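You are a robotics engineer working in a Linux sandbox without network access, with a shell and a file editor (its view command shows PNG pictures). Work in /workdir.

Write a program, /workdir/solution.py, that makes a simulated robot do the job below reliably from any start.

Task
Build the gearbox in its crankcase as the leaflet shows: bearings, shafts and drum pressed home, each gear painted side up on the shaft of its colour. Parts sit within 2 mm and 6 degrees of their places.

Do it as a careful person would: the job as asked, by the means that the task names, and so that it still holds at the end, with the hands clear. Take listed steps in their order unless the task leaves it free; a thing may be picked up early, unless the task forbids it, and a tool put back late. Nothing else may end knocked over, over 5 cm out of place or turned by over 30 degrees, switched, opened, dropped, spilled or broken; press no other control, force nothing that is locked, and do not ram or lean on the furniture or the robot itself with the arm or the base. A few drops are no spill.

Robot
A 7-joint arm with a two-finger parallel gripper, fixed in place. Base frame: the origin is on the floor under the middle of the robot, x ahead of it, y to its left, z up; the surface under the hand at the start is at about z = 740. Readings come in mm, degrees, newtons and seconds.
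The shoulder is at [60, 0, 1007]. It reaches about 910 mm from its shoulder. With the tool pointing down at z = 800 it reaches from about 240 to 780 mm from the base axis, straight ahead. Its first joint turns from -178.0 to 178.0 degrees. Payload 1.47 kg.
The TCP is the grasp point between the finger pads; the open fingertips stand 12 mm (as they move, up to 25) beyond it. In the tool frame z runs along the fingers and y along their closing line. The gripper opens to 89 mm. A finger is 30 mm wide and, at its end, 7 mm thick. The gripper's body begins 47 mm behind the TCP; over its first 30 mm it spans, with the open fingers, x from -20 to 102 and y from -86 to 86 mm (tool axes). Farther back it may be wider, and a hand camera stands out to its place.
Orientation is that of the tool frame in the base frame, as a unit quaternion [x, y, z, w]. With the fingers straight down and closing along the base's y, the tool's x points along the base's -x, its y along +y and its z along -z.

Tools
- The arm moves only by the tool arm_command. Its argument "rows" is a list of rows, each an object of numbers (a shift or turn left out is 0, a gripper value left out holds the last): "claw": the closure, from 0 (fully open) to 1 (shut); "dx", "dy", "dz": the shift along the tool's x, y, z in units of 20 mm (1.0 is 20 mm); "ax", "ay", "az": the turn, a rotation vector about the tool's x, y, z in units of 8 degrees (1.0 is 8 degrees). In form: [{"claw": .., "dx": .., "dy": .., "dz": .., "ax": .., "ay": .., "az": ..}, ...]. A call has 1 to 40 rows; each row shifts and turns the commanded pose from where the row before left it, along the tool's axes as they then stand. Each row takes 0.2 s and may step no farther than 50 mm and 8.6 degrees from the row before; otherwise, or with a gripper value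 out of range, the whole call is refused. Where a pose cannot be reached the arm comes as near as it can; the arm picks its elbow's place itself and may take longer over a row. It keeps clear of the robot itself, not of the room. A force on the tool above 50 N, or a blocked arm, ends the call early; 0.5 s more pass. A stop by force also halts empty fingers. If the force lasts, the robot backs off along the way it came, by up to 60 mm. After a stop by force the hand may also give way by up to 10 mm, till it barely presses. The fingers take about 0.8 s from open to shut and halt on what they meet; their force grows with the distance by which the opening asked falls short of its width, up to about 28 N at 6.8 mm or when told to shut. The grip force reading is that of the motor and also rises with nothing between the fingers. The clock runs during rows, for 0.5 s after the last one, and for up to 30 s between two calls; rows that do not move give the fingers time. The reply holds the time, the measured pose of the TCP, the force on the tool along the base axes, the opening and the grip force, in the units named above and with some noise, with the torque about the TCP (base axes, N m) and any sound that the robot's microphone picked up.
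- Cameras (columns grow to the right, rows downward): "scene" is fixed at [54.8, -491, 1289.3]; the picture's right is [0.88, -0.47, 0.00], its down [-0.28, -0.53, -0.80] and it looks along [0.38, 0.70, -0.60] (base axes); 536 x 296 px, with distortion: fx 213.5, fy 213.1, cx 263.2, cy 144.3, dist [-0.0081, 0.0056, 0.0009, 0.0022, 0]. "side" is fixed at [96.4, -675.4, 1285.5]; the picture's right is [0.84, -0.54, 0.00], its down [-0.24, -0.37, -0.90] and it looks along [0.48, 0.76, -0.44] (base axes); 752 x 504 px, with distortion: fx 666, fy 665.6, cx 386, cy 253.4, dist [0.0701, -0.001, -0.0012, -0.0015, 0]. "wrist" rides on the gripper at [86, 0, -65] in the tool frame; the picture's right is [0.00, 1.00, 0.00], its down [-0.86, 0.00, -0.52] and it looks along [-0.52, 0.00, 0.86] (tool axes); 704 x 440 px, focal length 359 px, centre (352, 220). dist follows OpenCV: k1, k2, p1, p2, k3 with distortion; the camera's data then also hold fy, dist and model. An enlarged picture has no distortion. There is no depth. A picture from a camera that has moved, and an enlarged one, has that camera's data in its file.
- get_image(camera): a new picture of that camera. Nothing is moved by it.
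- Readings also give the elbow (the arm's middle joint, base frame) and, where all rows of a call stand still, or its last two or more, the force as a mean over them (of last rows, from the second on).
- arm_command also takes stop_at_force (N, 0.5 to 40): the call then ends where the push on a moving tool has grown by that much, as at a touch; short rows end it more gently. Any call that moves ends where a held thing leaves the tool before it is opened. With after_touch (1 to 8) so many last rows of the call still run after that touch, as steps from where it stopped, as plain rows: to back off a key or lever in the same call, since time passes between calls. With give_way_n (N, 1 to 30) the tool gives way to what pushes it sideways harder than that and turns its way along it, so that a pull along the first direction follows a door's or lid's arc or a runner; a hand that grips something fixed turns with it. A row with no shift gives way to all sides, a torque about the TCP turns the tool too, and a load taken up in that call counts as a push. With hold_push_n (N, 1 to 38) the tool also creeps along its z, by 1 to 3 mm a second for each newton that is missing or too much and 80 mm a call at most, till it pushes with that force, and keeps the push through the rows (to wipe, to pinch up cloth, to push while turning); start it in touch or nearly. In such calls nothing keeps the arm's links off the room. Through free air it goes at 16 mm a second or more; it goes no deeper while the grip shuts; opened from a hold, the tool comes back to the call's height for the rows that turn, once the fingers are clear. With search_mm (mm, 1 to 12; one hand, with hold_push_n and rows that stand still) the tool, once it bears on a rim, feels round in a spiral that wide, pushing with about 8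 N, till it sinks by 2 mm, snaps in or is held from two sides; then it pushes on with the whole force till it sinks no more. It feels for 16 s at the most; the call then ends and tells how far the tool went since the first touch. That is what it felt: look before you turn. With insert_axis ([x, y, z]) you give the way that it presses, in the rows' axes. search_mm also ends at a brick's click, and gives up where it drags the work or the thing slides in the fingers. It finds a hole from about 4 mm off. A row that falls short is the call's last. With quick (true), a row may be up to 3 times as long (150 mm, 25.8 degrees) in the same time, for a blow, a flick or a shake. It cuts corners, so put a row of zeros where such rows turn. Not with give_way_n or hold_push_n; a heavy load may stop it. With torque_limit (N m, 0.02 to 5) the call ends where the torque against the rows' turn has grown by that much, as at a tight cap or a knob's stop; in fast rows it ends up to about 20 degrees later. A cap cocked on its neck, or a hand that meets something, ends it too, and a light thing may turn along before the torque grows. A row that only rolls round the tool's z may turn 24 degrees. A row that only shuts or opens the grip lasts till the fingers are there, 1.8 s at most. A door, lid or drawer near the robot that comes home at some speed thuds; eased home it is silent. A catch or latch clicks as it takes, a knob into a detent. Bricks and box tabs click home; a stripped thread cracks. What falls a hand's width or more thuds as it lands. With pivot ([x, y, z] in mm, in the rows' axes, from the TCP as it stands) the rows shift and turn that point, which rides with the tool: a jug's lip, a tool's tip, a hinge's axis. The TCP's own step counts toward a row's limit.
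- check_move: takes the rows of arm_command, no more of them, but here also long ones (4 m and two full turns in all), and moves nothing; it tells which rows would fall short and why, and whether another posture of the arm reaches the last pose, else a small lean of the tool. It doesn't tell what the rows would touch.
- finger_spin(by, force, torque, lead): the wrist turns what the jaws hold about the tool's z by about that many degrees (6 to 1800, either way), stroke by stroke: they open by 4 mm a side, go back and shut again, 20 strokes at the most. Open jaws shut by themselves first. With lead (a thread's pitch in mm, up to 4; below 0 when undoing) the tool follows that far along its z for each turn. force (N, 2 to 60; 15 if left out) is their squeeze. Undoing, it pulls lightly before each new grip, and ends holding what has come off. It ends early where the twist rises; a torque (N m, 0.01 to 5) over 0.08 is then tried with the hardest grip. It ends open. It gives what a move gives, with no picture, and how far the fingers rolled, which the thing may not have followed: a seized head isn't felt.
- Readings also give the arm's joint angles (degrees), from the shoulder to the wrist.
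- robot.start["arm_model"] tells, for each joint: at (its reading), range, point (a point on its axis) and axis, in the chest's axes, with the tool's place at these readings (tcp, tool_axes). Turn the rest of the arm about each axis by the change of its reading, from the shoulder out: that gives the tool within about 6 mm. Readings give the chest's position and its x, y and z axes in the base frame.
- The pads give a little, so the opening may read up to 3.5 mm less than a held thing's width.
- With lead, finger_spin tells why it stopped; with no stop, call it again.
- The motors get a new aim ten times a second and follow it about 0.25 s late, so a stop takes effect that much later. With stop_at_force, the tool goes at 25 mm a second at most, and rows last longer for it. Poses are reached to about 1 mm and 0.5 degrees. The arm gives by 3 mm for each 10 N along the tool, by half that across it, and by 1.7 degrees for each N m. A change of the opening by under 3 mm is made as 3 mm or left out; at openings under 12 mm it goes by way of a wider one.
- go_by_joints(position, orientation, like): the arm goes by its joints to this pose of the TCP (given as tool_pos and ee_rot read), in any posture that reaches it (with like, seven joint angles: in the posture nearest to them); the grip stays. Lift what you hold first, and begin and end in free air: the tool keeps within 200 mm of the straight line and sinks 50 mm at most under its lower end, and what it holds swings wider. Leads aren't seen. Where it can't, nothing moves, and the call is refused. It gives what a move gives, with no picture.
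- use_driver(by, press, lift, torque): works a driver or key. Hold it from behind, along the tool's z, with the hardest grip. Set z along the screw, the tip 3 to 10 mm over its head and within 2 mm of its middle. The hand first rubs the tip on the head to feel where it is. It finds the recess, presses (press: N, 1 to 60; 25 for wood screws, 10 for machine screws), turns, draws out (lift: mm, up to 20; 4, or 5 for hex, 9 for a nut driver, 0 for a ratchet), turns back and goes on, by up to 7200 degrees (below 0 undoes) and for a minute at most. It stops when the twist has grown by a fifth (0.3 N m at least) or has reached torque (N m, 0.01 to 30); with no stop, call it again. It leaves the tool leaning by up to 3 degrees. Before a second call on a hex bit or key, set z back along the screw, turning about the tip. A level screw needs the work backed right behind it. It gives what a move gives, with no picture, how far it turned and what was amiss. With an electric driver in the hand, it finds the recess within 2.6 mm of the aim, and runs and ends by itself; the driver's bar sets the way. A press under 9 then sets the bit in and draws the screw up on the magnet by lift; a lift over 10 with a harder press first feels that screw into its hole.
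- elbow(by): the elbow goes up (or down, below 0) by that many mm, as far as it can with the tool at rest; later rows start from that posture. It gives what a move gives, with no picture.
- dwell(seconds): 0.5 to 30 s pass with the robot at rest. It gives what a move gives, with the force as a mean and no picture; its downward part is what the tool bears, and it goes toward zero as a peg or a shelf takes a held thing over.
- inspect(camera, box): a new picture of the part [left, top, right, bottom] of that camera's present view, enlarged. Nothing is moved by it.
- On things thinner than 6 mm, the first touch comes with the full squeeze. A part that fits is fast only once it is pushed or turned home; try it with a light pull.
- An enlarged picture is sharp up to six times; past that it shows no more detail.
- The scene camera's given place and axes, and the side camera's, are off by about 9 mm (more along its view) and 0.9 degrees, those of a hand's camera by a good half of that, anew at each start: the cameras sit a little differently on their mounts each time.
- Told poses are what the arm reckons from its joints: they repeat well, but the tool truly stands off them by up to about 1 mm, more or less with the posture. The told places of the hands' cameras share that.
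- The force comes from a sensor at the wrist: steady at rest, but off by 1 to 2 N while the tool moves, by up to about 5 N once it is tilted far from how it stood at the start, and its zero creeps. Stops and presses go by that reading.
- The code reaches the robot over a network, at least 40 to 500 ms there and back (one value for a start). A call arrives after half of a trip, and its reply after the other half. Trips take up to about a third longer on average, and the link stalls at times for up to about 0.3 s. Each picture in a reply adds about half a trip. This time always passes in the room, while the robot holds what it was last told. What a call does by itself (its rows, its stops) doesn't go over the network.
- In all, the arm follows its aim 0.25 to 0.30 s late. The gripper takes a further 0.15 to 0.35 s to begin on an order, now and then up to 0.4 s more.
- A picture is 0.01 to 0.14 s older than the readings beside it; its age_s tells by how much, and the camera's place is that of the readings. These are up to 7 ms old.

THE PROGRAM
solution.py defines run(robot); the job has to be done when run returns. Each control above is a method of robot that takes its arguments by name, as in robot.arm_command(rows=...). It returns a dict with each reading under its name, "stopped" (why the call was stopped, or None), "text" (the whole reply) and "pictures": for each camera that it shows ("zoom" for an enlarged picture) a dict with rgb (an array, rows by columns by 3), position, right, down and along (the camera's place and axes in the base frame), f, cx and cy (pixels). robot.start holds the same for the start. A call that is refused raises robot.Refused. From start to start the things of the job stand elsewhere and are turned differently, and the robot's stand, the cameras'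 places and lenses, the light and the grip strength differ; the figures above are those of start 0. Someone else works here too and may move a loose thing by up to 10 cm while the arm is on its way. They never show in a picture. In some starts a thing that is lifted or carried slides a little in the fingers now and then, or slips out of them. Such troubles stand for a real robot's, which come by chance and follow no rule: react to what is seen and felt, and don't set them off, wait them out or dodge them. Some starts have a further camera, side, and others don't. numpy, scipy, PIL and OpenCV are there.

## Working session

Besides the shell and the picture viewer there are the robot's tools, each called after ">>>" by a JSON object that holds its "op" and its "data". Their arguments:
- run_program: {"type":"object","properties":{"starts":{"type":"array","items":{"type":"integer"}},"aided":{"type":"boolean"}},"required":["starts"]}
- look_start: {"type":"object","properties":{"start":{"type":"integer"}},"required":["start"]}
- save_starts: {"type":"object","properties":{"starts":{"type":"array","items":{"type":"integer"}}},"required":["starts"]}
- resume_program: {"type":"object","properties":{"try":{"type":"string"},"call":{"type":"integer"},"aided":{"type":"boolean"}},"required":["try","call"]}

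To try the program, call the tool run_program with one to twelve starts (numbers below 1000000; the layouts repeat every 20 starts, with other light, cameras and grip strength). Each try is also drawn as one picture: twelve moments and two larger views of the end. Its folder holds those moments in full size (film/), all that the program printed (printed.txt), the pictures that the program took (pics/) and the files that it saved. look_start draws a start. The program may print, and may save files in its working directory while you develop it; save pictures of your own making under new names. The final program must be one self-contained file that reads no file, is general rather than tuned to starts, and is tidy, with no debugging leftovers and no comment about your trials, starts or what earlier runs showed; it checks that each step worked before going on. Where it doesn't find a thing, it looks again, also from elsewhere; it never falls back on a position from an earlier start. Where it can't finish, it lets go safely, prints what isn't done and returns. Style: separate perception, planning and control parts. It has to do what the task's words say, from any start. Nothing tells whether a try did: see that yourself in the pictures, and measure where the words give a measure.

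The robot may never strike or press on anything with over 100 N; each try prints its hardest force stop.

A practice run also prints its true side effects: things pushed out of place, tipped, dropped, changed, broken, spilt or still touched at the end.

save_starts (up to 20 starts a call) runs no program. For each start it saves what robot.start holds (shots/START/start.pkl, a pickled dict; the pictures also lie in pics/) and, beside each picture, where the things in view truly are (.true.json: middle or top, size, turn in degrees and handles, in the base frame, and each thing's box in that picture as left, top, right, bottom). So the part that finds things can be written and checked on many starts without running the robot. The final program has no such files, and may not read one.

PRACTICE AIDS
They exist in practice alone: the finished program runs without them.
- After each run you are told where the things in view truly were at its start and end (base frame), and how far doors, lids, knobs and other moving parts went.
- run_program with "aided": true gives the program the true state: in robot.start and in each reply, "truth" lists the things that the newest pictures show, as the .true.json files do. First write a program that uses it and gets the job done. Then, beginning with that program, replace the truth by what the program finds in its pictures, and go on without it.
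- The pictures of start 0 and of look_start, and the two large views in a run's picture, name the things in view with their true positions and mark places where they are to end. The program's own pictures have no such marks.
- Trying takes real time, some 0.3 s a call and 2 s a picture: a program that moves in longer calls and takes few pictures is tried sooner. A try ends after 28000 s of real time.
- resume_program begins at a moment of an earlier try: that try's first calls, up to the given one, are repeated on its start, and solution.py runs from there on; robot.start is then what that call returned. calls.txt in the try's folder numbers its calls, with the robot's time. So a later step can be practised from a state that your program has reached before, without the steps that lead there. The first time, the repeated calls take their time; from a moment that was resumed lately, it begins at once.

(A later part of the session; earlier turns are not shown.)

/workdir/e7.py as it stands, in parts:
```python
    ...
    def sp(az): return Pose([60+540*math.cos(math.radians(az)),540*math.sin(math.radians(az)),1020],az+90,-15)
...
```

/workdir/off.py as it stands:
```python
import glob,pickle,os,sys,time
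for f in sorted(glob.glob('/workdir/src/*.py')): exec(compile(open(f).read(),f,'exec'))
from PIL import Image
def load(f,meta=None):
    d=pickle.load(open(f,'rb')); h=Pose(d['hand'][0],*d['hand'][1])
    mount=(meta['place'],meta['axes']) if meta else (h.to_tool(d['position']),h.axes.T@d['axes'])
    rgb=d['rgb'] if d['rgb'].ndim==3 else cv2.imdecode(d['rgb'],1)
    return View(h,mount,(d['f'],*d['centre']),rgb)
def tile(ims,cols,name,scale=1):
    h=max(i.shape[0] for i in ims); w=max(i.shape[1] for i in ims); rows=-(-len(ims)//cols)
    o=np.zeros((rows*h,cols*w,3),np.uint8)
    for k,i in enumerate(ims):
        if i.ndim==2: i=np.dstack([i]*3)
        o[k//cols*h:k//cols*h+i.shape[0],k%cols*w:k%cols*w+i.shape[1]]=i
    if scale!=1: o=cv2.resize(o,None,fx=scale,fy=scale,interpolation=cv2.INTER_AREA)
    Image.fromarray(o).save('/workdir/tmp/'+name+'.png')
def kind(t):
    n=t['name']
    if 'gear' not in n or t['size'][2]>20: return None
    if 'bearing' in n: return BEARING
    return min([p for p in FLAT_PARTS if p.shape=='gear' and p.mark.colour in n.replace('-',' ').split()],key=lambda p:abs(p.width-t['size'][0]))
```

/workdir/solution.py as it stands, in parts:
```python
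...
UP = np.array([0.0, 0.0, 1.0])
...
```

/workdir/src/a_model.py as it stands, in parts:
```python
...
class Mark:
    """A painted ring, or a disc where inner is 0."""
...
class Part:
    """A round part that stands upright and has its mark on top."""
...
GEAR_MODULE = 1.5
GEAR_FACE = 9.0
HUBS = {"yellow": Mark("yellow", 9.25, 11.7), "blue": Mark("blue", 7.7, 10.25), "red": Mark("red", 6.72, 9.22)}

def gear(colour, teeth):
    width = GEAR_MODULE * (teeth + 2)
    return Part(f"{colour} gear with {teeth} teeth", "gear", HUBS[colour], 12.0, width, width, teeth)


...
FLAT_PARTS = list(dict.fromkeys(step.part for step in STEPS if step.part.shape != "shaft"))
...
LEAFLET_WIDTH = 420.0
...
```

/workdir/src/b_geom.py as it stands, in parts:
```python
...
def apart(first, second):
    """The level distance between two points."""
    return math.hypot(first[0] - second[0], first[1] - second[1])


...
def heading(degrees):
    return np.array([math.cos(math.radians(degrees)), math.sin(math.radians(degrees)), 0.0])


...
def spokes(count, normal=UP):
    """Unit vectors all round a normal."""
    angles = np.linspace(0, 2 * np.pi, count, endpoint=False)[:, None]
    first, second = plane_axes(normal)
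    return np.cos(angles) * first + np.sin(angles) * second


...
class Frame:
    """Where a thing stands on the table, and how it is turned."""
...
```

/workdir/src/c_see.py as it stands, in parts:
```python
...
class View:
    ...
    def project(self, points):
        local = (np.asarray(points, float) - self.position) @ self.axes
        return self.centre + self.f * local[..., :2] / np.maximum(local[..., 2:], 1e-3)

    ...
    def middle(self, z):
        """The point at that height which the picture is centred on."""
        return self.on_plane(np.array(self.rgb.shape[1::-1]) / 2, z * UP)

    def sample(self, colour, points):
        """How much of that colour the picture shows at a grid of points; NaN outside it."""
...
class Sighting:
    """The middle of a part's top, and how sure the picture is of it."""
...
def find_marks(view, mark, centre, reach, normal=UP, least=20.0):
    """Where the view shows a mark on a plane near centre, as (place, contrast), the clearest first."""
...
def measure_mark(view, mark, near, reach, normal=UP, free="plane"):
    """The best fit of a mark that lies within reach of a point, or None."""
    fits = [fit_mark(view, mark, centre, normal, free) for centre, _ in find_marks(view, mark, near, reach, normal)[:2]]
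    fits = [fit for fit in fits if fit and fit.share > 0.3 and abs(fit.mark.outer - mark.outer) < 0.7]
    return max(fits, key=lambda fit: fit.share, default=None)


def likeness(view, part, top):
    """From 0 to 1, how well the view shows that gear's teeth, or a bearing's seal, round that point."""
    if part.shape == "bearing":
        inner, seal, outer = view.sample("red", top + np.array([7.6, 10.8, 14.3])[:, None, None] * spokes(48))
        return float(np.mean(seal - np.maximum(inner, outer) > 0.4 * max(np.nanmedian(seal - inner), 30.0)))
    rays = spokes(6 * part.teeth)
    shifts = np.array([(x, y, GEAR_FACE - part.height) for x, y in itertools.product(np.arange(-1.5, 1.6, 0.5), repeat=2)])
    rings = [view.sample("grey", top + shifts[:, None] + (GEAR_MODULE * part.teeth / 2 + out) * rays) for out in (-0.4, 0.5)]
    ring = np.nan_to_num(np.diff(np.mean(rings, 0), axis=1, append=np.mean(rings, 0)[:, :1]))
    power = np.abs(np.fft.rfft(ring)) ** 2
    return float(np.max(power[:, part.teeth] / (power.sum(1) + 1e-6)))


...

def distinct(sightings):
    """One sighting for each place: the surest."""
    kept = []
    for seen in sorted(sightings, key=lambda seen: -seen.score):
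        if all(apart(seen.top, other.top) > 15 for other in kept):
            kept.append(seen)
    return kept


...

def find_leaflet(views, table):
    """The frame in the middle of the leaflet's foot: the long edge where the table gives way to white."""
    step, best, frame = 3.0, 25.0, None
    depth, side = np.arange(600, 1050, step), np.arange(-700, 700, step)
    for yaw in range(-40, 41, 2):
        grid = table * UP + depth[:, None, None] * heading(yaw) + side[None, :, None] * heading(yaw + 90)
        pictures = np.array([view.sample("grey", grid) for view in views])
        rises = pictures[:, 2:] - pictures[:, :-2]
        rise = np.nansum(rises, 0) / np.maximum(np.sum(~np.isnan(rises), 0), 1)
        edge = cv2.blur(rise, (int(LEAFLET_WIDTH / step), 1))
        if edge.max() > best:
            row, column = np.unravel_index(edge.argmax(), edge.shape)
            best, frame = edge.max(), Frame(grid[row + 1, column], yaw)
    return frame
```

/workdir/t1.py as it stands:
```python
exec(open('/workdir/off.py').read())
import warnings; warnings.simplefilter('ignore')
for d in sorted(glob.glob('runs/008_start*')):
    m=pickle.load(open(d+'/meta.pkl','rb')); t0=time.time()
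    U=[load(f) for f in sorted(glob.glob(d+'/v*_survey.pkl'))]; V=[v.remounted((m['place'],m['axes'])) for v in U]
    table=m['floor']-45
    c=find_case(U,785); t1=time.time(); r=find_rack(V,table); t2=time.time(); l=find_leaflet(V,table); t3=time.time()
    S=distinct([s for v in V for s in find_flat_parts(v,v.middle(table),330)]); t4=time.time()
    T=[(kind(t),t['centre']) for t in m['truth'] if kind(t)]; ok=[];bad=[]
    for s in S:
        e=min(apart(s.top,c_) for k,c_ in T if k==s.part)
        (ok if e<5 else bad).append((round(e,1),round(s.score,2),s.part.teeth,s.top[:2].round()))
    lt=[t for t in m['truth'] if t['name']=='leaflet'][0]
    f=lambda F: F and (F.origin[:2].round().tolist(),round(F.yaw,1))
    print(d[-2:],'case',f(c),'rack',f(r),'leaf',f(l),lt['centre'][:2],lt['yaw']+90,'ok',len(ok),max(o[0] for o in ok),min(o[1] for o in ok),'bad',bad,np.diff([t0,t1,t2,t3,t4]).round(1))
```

```bash
cd /workdir && python3 - <<'E'
import json,glob,pickle
for s in range(20):
    T={}
    for f in glob.glob('shots/%d/pics/*.true.json'%s):
        j=json.load(open(f)); j=j if isinstance(j,list) else j.get('things',j)
        for t in j: T[t['name']]=t
    print(s,[(int(T[n]['size'][0]) if n in T else None) for n in ('biggest yellow-ringed gear','big yellow-ringed gear','small yellow-ringed gear','smallest yellow-ringed gear','small blue-ringed gear','medium blue-ringed gear','big blue-ringed gear','red-ringed gear')],[T[n]['size'][2] for n in ('mainshaft','countershaft','kick-start spindle','shift drum') if n in T], sorted(set(T)-{'biggest yellow-ringed gear','big yellow-ringed gear','small yellow-ringed gear','smallest yellow-ringed gear','small blue-ringed gear','medium blue-ringed gear','big blue-ringed gear','red-ringed gear','mainshaft','countershaft','kick-start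 spindle','shift drum','leaflet','gearbox bearing'}))
for d in sorted(glob.glob('runs/008_start*')):
    m=pickle.load(open(d+'/meta.pkl','rb')); print(d[-2:],[(t['name'][:9],int(t['size'][0])) for t in m['truth'] if 'ringed' in t['name']])
E
```

```text
0 [55, 48, 42, 36, 27, 33, 39, 30] [97.0, 85.0, 68.0, 76.0] []
1 [55, 48, 42, 36, 27, 33, 39, 30] [97.0, 85.0, 68.0, 76.0] []
2 [55, 48, 42, 36, 27, 33, 39, 30] [97.0, 85.0, 68.0, 76.0] []
3 [55, 48, 42, 36, 27, 33, 39, 30] [97.0, 85.0, 68.0, 76.0] []
4 [55, 48, 42, 36, 27, 33, 39, 30] [97.0, 85.0, 68.0, 76.0] []
5 [55, 48, 42, 36, 27, 33, 39, 30] [97.0, 85.0, 68.0, 76.0] []
6 [55, 48, 42, 36, 27, 33, 39, 30] [97.0, 85.0, 68.0, 76.0] []
7 [55, 48, 42, 36, 27, 33, 39, 30] [97.0, 85.0, 68.0, 76.0] []
8 [55, 48, 42, 36, 27, 33, 39, 30] [97.0, 85.0, 68.0, 76.0] []
9 [55, 48, 42, 36, 27, 33, 39, 30] [97.0, 85.0, 68.0, 76.0] []
10 [55, 48, 42, 36, 27, 33, 39, 30] [97.0, 85.0, 68.0, 76.0] []
11 [55, 48, 42, 36, 27, 33, 39, 30] [97.0, 85.0, 68.0, 76.0] []
12 [55, 48, 42, 36, 27, 33, 39, 30] [97.0, 85.0, 68.0, 76.0] []
13 [55, 48, 42, 36, 27, 33, 39, 30] [97.0, 85.0, 68.0, 76.0] []
14 [55, 48, 42, 36, 27, 33, 39, 30] [97.0, 85.0, 68.0, 76.0] []
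15 [55, 48, 42, 36, 27, 33, 39, 30] [97.0, 85.0, 68.0, 76.0] []
16 [55, 48, 42, 36, 27, 33, 39, 30] [97.0, 85.0, 68.0, 76.0] []
17 [55, 48, 42, 36, 27, 33, 39, 30] [97.0, 85.0, 68.0, 76.0] []
18 [55, 48, 42, 36, 27, 33, 39, 30] [97.0, 85.0, 68.0, 76.0] []
19 [55, 48, 42, 36, 27, 33, 39, 30] [97.0, 85.0, 68.0, 76.0] []
21 [('biggest y', 55), ('big yello', 48), ('small yel', 42), ('smallest ', 36), ('small blu', 27), ('medium bl', 33), ('big blue-', 39), ('red-ringe', 30)]
22 [('biggest y', 55), ('big yello', 48), ('small yel', 42), ('smallest ', 36), ('small blu', 27), ('medium bl', 33), ('big blue-', 39), ('red-ringe', 30)]
23 [('biggest y', 55), ('big yello', 48), ('small yel', 42), ('smallest ', 36), ('small blu', 27), ('medium bl', 33), ('big blue-', 39), ('red-ringe', 30)]
24 [('biggest y', 55), ('big yello', 48), ('small yel', 42), ('smallest ', 36), ('small blu', 27), ('medium bl', 33), ('big blue-', 39), ('red-ringe', 30)]
25 [('biggest y', 55), ('big yello', 48), ('small yel', 42), ('smallest ', 36), ('small blu', 27), ('medium bl', 33), ('big blue-', 39), ('red-ringe', 30)]
26 [('biggest y', 55), ('big yello', 48), ('small yel', 42), ('smallest ', 36), ('small blu', 27), ('medium bl', 33), ('big blue-', 39), ('red-ringe', 30)]
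27 [('biggest y', 55), ('big yello', 48), ('small yel', 42), ('smallest ', 36), ('small blu', 27), ('medium bl', 33), ('big blue-', 39), ('red-ringe', 30)]
28 [('biggest y', 55), ('big yello', 48), ('small yel', 42), ('smallest ', 36), ('small blu', 27), ('medium bl', 33), ('big blue-', 39), ('red-ringe', 30)]
29 [('biggest y', 55), ('big yello', 48), ('small yel', 42), ('smallest ', 36), ('small blu', 27), ('medium bl', 33), ('big blue-', 39), ('red-ringe', 30)]
33 [('biggest y', 55), ('big yello', 48), ('small yel', 42), ('smallest ', 36), ('small blu', 27), ('medium bl', 33), ('big blue-', 39), ('red-ringe', 30)]
35 [('biggest y', 55), ('big yello', 48), ('small yel', 42), ('smallest ', 36), ('small blu', 27), ('medium bl', 33), ('big blue-', 39), ('red-ringe', 30)]
38 [('biggest y', 55), ('big yello', 48), ('small yel', 42), ('smallest ', 36), ('small blu', 27), ('medium bl', 33), ('big blue-', 39), ('red-ringe', 30)]
```

```bash
cd /workdir && python3 - <<'E'
exec(open('/workdir/off.py').read())
d='runs/008_start22'; m=pickle.load(open(d+'/meta.pkl','rb'))
V=[load(f,m) for f in sorted(glob.glob(d+'/v*_survey.pkl'))]; table=m['floor']-45
for t in m['truth']:
    k=kind(t)
    if not k: continue
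    c=np.array([*t['centre'][:2],table+k.height]); v=min(V,key=lambda v:np.linalg.norm((v.project(c)-[352,170])*[.3,1]))
    pk=find_marks(v,k.mark,v.middle(table+k.height),330); p=min(pk,key=lambda p:apart(p[0],c))
    ring=v.sample('grey',(p[0]-3*UP+.75*k.teeth*spokes(256))[None])[0]; sp=np.abs(np.fft.rfft(ring-ring.mean()))
    print(k.name,len(pk),(p[0]-c).round(1),round(p[1]),[round(likeness(v,q,p[0]),2) for q in FLAT_PARTS if q.mark==k.mark],np.argsort(-sp)[:4])
E
```

```text
Traceback (most recent call last):
  File "<stdin>", line 8, in <module>
ValueError: min() iterable argument is empty
```

```bash
cd /workdir && python3 - <<'E'
exec(open('/workdir/off.py').read())
d='runs/008_start22'; m=pickle.load(open(d+'/meta.pkl','rb'))
V=[load(f,m) for f in sorted(glob.glob(d+'/v*_survey.pkl'))]; table=m['floor']-45
for t in m['truth']:
    k=kind(t)
    if not k: continue
    c=np.array([*t['centre'][:2],table+k.height]); v=min(V,key=lambda v:np.linalg.norm((v.project(c)-[352,170])*[.3,1]))
    pk=find_marks(v,k.mark,c,6,least=0); p=pk[0]
    ring=v.sample('grey',(p[0]-3*UP+.75*k.teeth*spokes(256))[None])[0]; sp=np.abs(np.fft.rfft(ring-ring.mean()))
    print(k.name[:18],len(pk),(p[0]-c).round(1)[:2],round(p[1]),[round(likeness(v,q,p[0]),2) for q in FLAT_PARTS if q.mark==k.mark],np.argsort(-sp)[:3],v.sample(k.mark.colour,c+np.arange(0,20,1.5)[:,None,None]*spokes(32)).mean(1).round().astype(int))
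E
```

```text
yellow gear with 3 1 [-0.4 -2. ] 17 [0.46, 0.22, 0.01, 0.01] [ 1  2 34] [15 15 16 16 16 18 24 34 44 48 42 32 22 12]
yellow gear with 3 1 [ 3.2 -2.4] 10 [0.37, 0.41, 0.35, 0.14] [1 2 3] [16 17 17 17 15 14 16 23 31 38 37 25 11  3]
yellow gear with 2 1 [ 0.4 -3.2] 14 [0.24, 0.44, 0.45, 0.34] [ 1 24 25] [20 20 19 18 16 15 19 27 37 43 41 29 15  8]
yellow gear with 2 1 [ 2.4 -2.4] 16 [0.04, 0.27, 0.4, 0.4] [ 1  2 20] [17 18 19 20 19 17 21 30 41 52 47 27 13 13]
blue gear with 16  1 [-0.4  1.2] 32 [0.44, 0.39, 0.04] [1 3 2] [ -9  -9  -6   3  18  37  45  33  13  -4 -16 -25 -30 -32]
blue gear with 20  1 [0.4 0.4] 59 [0.08, 0.48, 0.46] [ 1  3 21] [-20 -18 -13  -5  13  45  71  77  77  62  30  -1 -22 -34]
blue gear with 24  1 [-0.4  0.4] 52 [0.11, 0.03, 0.47] [ 1 26  2] [-10  -9  -7  -1  14  41  64  72  79  75  48  18   0  -9]
red gear with 18 t 1 [-0.4  0.8] 28 [0.46] [1 3 2] [ 9  9  9 16 29 42 49 48 39 25 12  5  4  4]
bearing 1 [-0.8  0.8] 28 [1.0] [0 1 2] [ 7  7  5  3  2  9 25 36 30 14  4  3  5  6]
bearing 1 [0. 0.] 30 [1.0] [0 1 2] [ 6  6  4  2  0  5 22 40 33 12  1  1  4  4]
```

```bash
cd /workdir && python3 - <<'E'
exec(open('/workdir/off.py').read())
np.set_printoptions(linewidth=200,suppress=True)
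d='runs/008_start21'; m=pickle.load(open(d+'/meta.pkl','rb'))
V=[load(f,m) for f in sorted(glob.glob(d+'/v*_survey.pkl'))]; table=m['floor']-45
for t in m['truth'][1:7:2]:
    k=kind(t)
    c=np.array([*t['centre'][:2],table+k.height]); v=min(V,key=lambda v:np.linalg.norm((v.project(c)-[352,170])*[.3,1]))
    p=find_marks(v,k.mark,c,6,least=0)[0][0]
    best=(0,)
    for x in np.arange(-2,2,.2):
      for y in np.arange(-2,2,.2):
        ring=v.sample('grey',(p+[x,y,-3]+.75*k.teeth*spokes(6*k.teeth))[None])[0]; sp=np.abs(np.fft.rfft(np.diff(ring,append=ring[:1])))**2
        if sp[k.teeth]/sp.sum()>best[0]: best=(sp[k.teeth]/sp.sum(),x,y,sp/sp.sum(),ring)
    print(k.name,np.round(best[:3],2),likeness(v,k,p)); print((best[3][k.teeth-6:k.teeth+7]*100).round()); print(best[4][:48].round())
E
```

```text
yellow gear with 30 teeth [ 0.51 -1.6  -1.4 ] 0.5076966285705566
[ 0.  0.  0.  0.  1. 19. 51. 14.  5.  5.  1.  0.  0.]
[153. 151. 149. 149. 151. 152. 153. 153. 153. 154. 156. 158. 159. 159. 159. 160. 159. 159. 160. 161. 165. 168. 172. 173. 176. 178. 178. 177. 175. 176. 179. 181. 179. 176. 176. 179. 182. 181. 180.
 181. 183. 183. 181. 175. 167. 169. 177. 183.]
yellow gear with 22 teeth [ 0.52  1.8  -1.  ] 0.47578665614128113
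[ 0.  0.  0.  0.  1. 16. 52. 17.  2.  4.  0.  0.  0.]
[100. 110. 131. 146. 137. 118. 109. 118. 151. 168. 164. 135. 118. 126. 148. 173. 170. 155. 145. 156. 177. 185. 174. 150. 142. 152. 174. 184. 174. 155. 143. 151. 170. 176. 169. 156. 157. 166. 176.
 178. 171. 169. 173. 182. 187. 188. 187. 187.]
blue gear with 20 teeth [0.52 1.8  0.4 ] 0.4804970324039459
[ 0.  0.  0.  0.  1. 18. 52. 15.  3.  2.  1.  0.  0.]
[147. 148. 125. 113. 119. 148. 165. 159. 139. 113. 116. 142. 165. 171. 151. 138. 143. 160. 179. 172. 152. 130. 128. 146. 170. 176. 159. 136. 132. 149. 173. 179. 166. 146. 139. 160. 177. 181. 166.
 149. 152. 166. 180. 181. 167. 160. 166. 178.]
```

```bash
cd /workdir && python3 - <<'E'
exec(open('/workdir/off.py').read())
np.set_printoptions(linewidth=200,suppress=True)
d='runs/008_start21'; m=pickle.load(open(d+'/meta.pkl','rb')); table=m['floor']-45; ims=[]
for t in m['truth'][:8]:
    k=kind(t); v=load(glob.glob(d+'/v*_id_%s.pkl'%t['name'].replace(' ','-'))[0],m)
    c=np.array([*t['centre'][:2],table+k.height]); F=measure_mark(v,k.mark,c,6); p=F.centre
    R=np.arange(-3,3,.5); ring=v.sample('grey',p-3*UP+(.75*k.teeth+R)[:,None,None]*spokes(256)); sp=np.abs(np.fft.rfft(ring))/128
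    print(k.name,(p-c).round(1),np.round([F.mark.inner,F.mark.outer,F.share],2),sp[:,k.teeth].round(),10+sp[7,10:].argmax())
    a=np.arange(-32,32,.2); g=v.sample('grey',p-3*UP+a[:,None,None]*[1,0,0]+a[None,:,None]*[0,1,0]); g=np.dstack([np.nan_to_num(g).astype(np.uint8)]*3).copy(); cv2.circle(g,(160,160),int(.75*k.teeth/.2),(255,0,0),1); ims.append(g)
tile(ims[:4],4,'a')
E
```

```text
yellow gear with 35 teeth [-0.8  0.9  0. ] [ 9.21 11.63  1.  ] [0. 1. 1. 1. 3. 8. 4. 4. 5. 4. 4. 7.] 37
yellow gear with 30 teeth [-0.2  0.6  0. ] [ 9.23 11.64  1.  ] [0. 0. 0. 0. 0. 4. 3. 2. 3. 4. 3. 1.] 32
yellow gear with 26 teeth [-0.9  1.1  0. ] [ 9.18 11.64  0.99] [0. 0. 0. 0. 1. 3. 4. 3. 4. 5. 5. 4.] 28
yellow gear with 22 teeth [-0.1  0.4  0. ] [ 9.22 11.64  0.98] [1. 0. 0. 0. 1. 7. 4. 3. 3. 3. 3. 3.] 24
blue gear with 16 teeth [-0.5  0.7  0. ] [ 7.69 10.33  1.  ] [0. 0. 1. 1. 1. 1. 5. 4. 4. 5. 5. 4.] 18
blue gear with 20 teeth [0.  0.3 0. ] [ 7.71 10.19  1.  ] [0. 0. 0. 0. 0. 2. 5. 4. 3. 3. 1. 2.] 22
blue gear with 24 teeth [0.2 0.5 0. ] [ 7.69 10.22  1.  ] [0. 1. 1. 1. 0. 2. 0. 2. 4. 5. 5. 5.] 26
red gear with 18 teeth [0.2 0.7 0. ] [6.72 9.22 1.  ] [1. 1. 0. 1. 0. 2. 5. 5. 4. 4. 3. 2.] 20
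```

View /workdir/tmp/a.png

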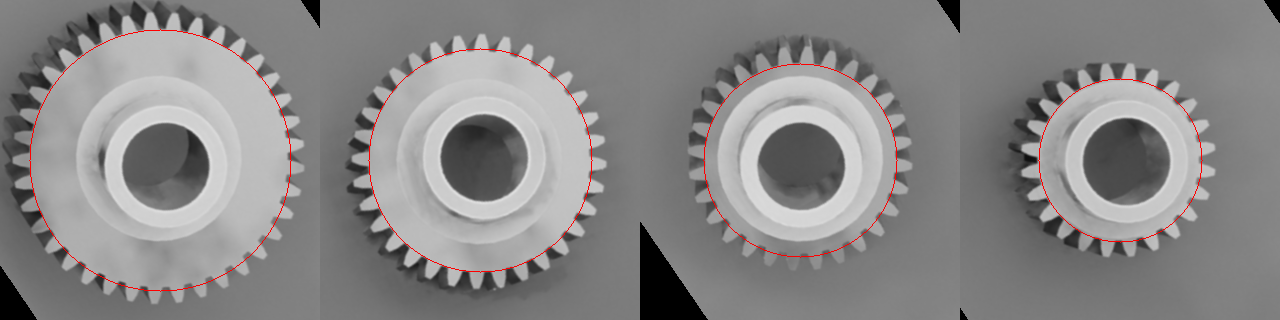

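```bash
cd /workdir
python3 - <<'E'
import re
p='/workdir/src/a_model.py'; s=open(p).read()
s=s.replace('''    width = GEAR_MODULE * (teeth + 2)
    return Part(f"{colour} gear with {teeth} teeth", "gear", HUBS[colour], 12.0, width, width, teeth)''','''    width = GEAR_MODULE * teeth
    return Part(f"{colour} gear with {teeth} teeth", "gear", HUBS[colour], 12.0, width, width, teeth)''')
s=re.sub(r'gear\("(\w+)", (\d+)\)',lambda m:'gear("%s", %d)'%(m[1],int(m[2])+2),s)
s=s.replace('Mark("yellow", 9.25, 11.7)','Mark("yellow", 9.22, 11.65)').replace('7.7, 10.25','7.7, 10.22')
open(p,'w').write(s)
p='/workdir/src/c_see.py'; s=open(p).read()
a=s.index('def likeness'); b=s.index('def distinct')
s=s[:a]+'''def sight_gear(view, part, near):
    """Centres a gear on its teeth. The score is the share of the shading round its rim that has their beat."""
    top = near
    for step in (1.0, 0.3):
        tops = top + step * np.array([(x, y, 0) for x, y in itertools.product(range(-4, 5), repeat=2)])
        rim = tops[:, None] + (GEAR_FACE - part.height) * UP + (part.width / 2 + 0.2) * spokes(6 * part.teeth)
        shading = view.sample("grey", rim)
        power = np.abs(np.fft.rfft(np.nan_to_num(shading - np.roll(shading, 2, 1)))) ** 2
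        scores = power[:, part.teeth] / (power.sum(1) + 6 * (6 * part.teeth) ** 2)
        top = tops[scores.argmax()]
    return Sighting(part, top, float(scores.max()))


def sight_bearing(view, part, top):
    """The score is the share of the circle on which a red seal lies between two bare rings."""
    inner, seal, outer = np.nan_to_num(view.sample("red", top + np.array([7.4, 10.8, 14.4])[:, None, None] * spokes(48)))
    return Sighting(part, top, float(np.mean(seal - np.maximum(inner, outer) > max(0.4 * np.median(seal - inner), 12.0))) ** 2)


def find_flat_parts(view, centre, reach):
    """The gears and bearings that lie near a point of a level surface, painted side up."""
    found = []
    for mark in dict.fromkeys(part.mark for part in FLAT_PARTS):
        parts = [part for part in FLAT_PARTS if part.mark == mark]
        for top, _ in find_marks(view, mark, centre + parts[0].height * UP, reach, least=7.0):
            found += [(sight_gear if part.shape == "gear" else sight_bearing)(view, part, top) for part in parts]
    return distinct([seen for seen in found if seen.score > 0.55])


'''+s[b:]
a=s.index('def find_leaflet')
s=s[:a]+'''def find_leaflet(views, table):
    """The frame in the middle of the leaflet's foot: the long edge where the table gives way to white."""
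    step, best, frame = 3.0, 15.0, None
    depth, side = np.arange(600, 1050, step), np.arange(-700, 700, step)
    for yaw in np.arange(-40, 41, 1.0):
        grid = table * UP + depth[:, None, None] * heading(yaw) + side[None, :, None] * heading(yaw + 90)
        greys = np.array([view.sample("grey", grid) for view in views])
        rises = np.minimum(greys[:, 3:] - greys[:, :-3], 40.0)
        rise = np.nansum(rises, 0) / np.maximum(np.sum(~np.isnan(rises), 0), 1)
        edge = cv2.blur(rise * (np.abs(grid[1:-2, :, 1]) < 450), (int(LEAFLET_WIDTH / step), 1))
        if edge.max() > best:
            row, column = np.unravel_index(edge.argmax(), edge.shape)
            best, frame = edge.max(), Frame(grid[row + 1, column], float(yaw))
    return frame


'''
open(p,'w').write(s)
E
sed -i "s/'bad',bad/'bad',bad,'rej',rej/; s/^    lt=/    ALL=[(sight_gear if p.shape=='gear' else sight_bearing)(v,p,t) for v in V for p in FLAT_PARTS for t,_ in find_marks(v,p.mark,v.middle(table)+p.height*UP,330,least=7)]; rej=round(max(s.score for s in ALL if min(apart(s.top,c_) for k,c_ in T if k==s.part)>6),2)\n    lt=/" t1.py; python3 t1.py
```

```text
21 case ([609.0, 48.0], -0.7) rack ([740.0, -190.0], -0.0) leaf ([816.0, 43.0], 6.0) [911.0, 53.0] 7.0 ok 10 1.3 0.7 bad [] rej 0.49 [0.2 0.6 1.  1.9]
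22 case ([606.0, 45.0], 0.0) rack ([740.0, -190.0], 0.0) leaf ([775.0, -41.0], 1.0) [872.0, -43.0] 1.0 ok 10 1.5 0.83 bad [] rej 0.66 [0.2 0.6 1.1 2.1]
23 case ([601.0, 43.0], 0.0) rack ([741.0, -191.0], -0.5) leaf ([893.0, -12.0], 7.0) [984.0, 1.0] 7.0 ok 9 2.0 0.69 bad [] rej 0.4 [0.2 0.6 1.  1.8]
24 case ([599.0, 43.0], 0.7) rack ([741.0, -189.0], -0.0) leaf ([802.0, 114.0], -6.0) [896.0, 98.0] -5.0 ok 10 2.0 0.7 bad [] rej 0.59 [0.2 0.6 1.1 2.4]
25 case ([605.0, 46.0], 0.0) rack ([740.0, -189.0], 1.4) leaf ([874.0, 55.0], -7.0) [968.0, 40.0] -7.0 ok 10 1.9 0.56 bad [] rej 0.44 [0.2 0.6 1.1 1.9]
26 case ([601.0, 38.0], 0.0) rack ([740.0, -191.0], -1.0) leaf ([815.0, 191.0], -19.0) [905.0, 154.0] -19.0 ok 10 1.5 0.67 bad [] rej 0.53 [0.2 0.6 1.  1.9]
27 case ([609.0, 54.0], 0.0) rack ([740.0, -191.0], 0.1) leaf ([792.0, 141.0], 11.0) [885.0, 157.0] 11.0 ok 10 3.6 0.86 bad [] rej 0.45 [0.2 0.6 1.1 2.2]
28 case ([603.0, 33.0], 0.0) rack ([741.0, -191.0], 0.1) leaf ([848.0, 203.0], 2.0) [942.0, 196.0] 2.0 ok 9 1.9 0.79 bad [] rej 0.42 [0.2 0.6 1.1 1.8]
29 case ([603.0, 32.0], 0.0) rack ([741.0, -191.0], -0.4) leaf ([888.0, 149.0], -1.0) [977.0, 138.0] -1.0 ok 10 2.0 0.84 bad [] rej 0.53 [0.2 0.6 1.1 2.1]
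33 case ([603.0, 33.0], -0.7) rack ([740.0, -190.0], -0.4) leaf ([790.0, 166.0], -15.0) [881.0, 139.0] -15.0 ok 9 1.4 0.76 bad [] rej 0.47 [0.2 0.6 1.1 2. ]
35 case ([600.0, 50.0], 0.0) rack ([741.0, -190.0], -0.2) leaf ([797.0, 17.0], 8.0) [890.0, 29.0] 8.0 ok 10 1.1 0.65 bad [] rej 0.46 [0.2 0.6 1.1 2.1]
38 case ([608.0, 43.0], 0.0) rack ([741.0, -189.0], 0.2) leaf ([782.0, 88.0], 3.0) [877.0, 91.0] 3.0 ok 10 1.4 0.56 bad [] rej 0.73 [0.2 0.6 1.1 2. ]
```

```bash
cd /workdir && python3 - <<'E'
exec(open('/workdir/off.py').read())
ims=[]
for d in sorted(glob.glob('runs/008_start*')):
    m=pickle.load(open(d+'/meta.pkl','rb')); table=m['floor']-45
    V=[load(f,m) for f in sorted(glob.glob(d+'/v*_survey.pkl'))]
    T=[(kind(t),t['centre']) for t in m['truth'] if kind(t)]
    ALL=[((sight_gear if p.shape=='gear' else sight_bearing)(v,p,t),v) for v in V for p in FLAT_PARTS for t,_ in find_marks(v,p.mark,v.middle(table)+p.height*UP,330,least=7)]
    def crop(v,c):
        a=np.arange(-35,35,.5); p=(v.project(c+a[:,None,None]*[1,0,0]+a[None,:,None]*[0,1,0])-.5).astype(np.float32); ims.append(cv2.remap(v.rgb,p[...,0],p[...,1],cv2.INTER_CUBIC))
    for k,c in T:
        sc=[(s.score,v) for s,v in ALL if s.part==k and apart(s.top,c)<6]
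        if not sc or max(x[0] for x in sc)<.6: print(d[-2:],'weak',k.name,c,[round(x[0],2) for x in sc]); crop(max(sc,key=lambda x:x[0])[1] if sc else V[1],np.array(c)+5*UP)
    for s,v in ALL:
        if s.score>.52 and min(apart(s.top,c) for k,c in T if k==s.part)>6: print(d[-2:],'false',s.part.name,s.top.round(),round(s.score,2)); crop(v,s.top)
tile(ims,10,'a')
E
```

```text
22 false bearing [ 546. -281.  750.] 0.66
23 weak blue gear with 18 teeth [645.0, -181.0, 746.0] [0.19, 0.49]
24 false bearing [ 660. -318.  750.] 0.59
24 false blue gear with 26 teeth [564. 439. 752.] 0.54
25 weak blue gear with 18 teeth [787.0, -91.0, 746.0] [0.4, 0.56]
26 false blue gear with 18 teeth [ 501. -288.  753.] 0.53
28 weak blue gear with 18 teeth [666.0, -210.0, 746.0] [0.15, 0.39]
29 false blue gear with 18 teeth [ 533. -242.  753.] 0.53
33 weak blue gear with 18 teeth [610.0, -237.0, 746.0] [0.33, 0.49]
38 weak blue gear with 18 teeth [681.0, -191.0, 746.0] [0.51, 0.56]
38 false bearing [ 683. -303.  750.] 0.73
```

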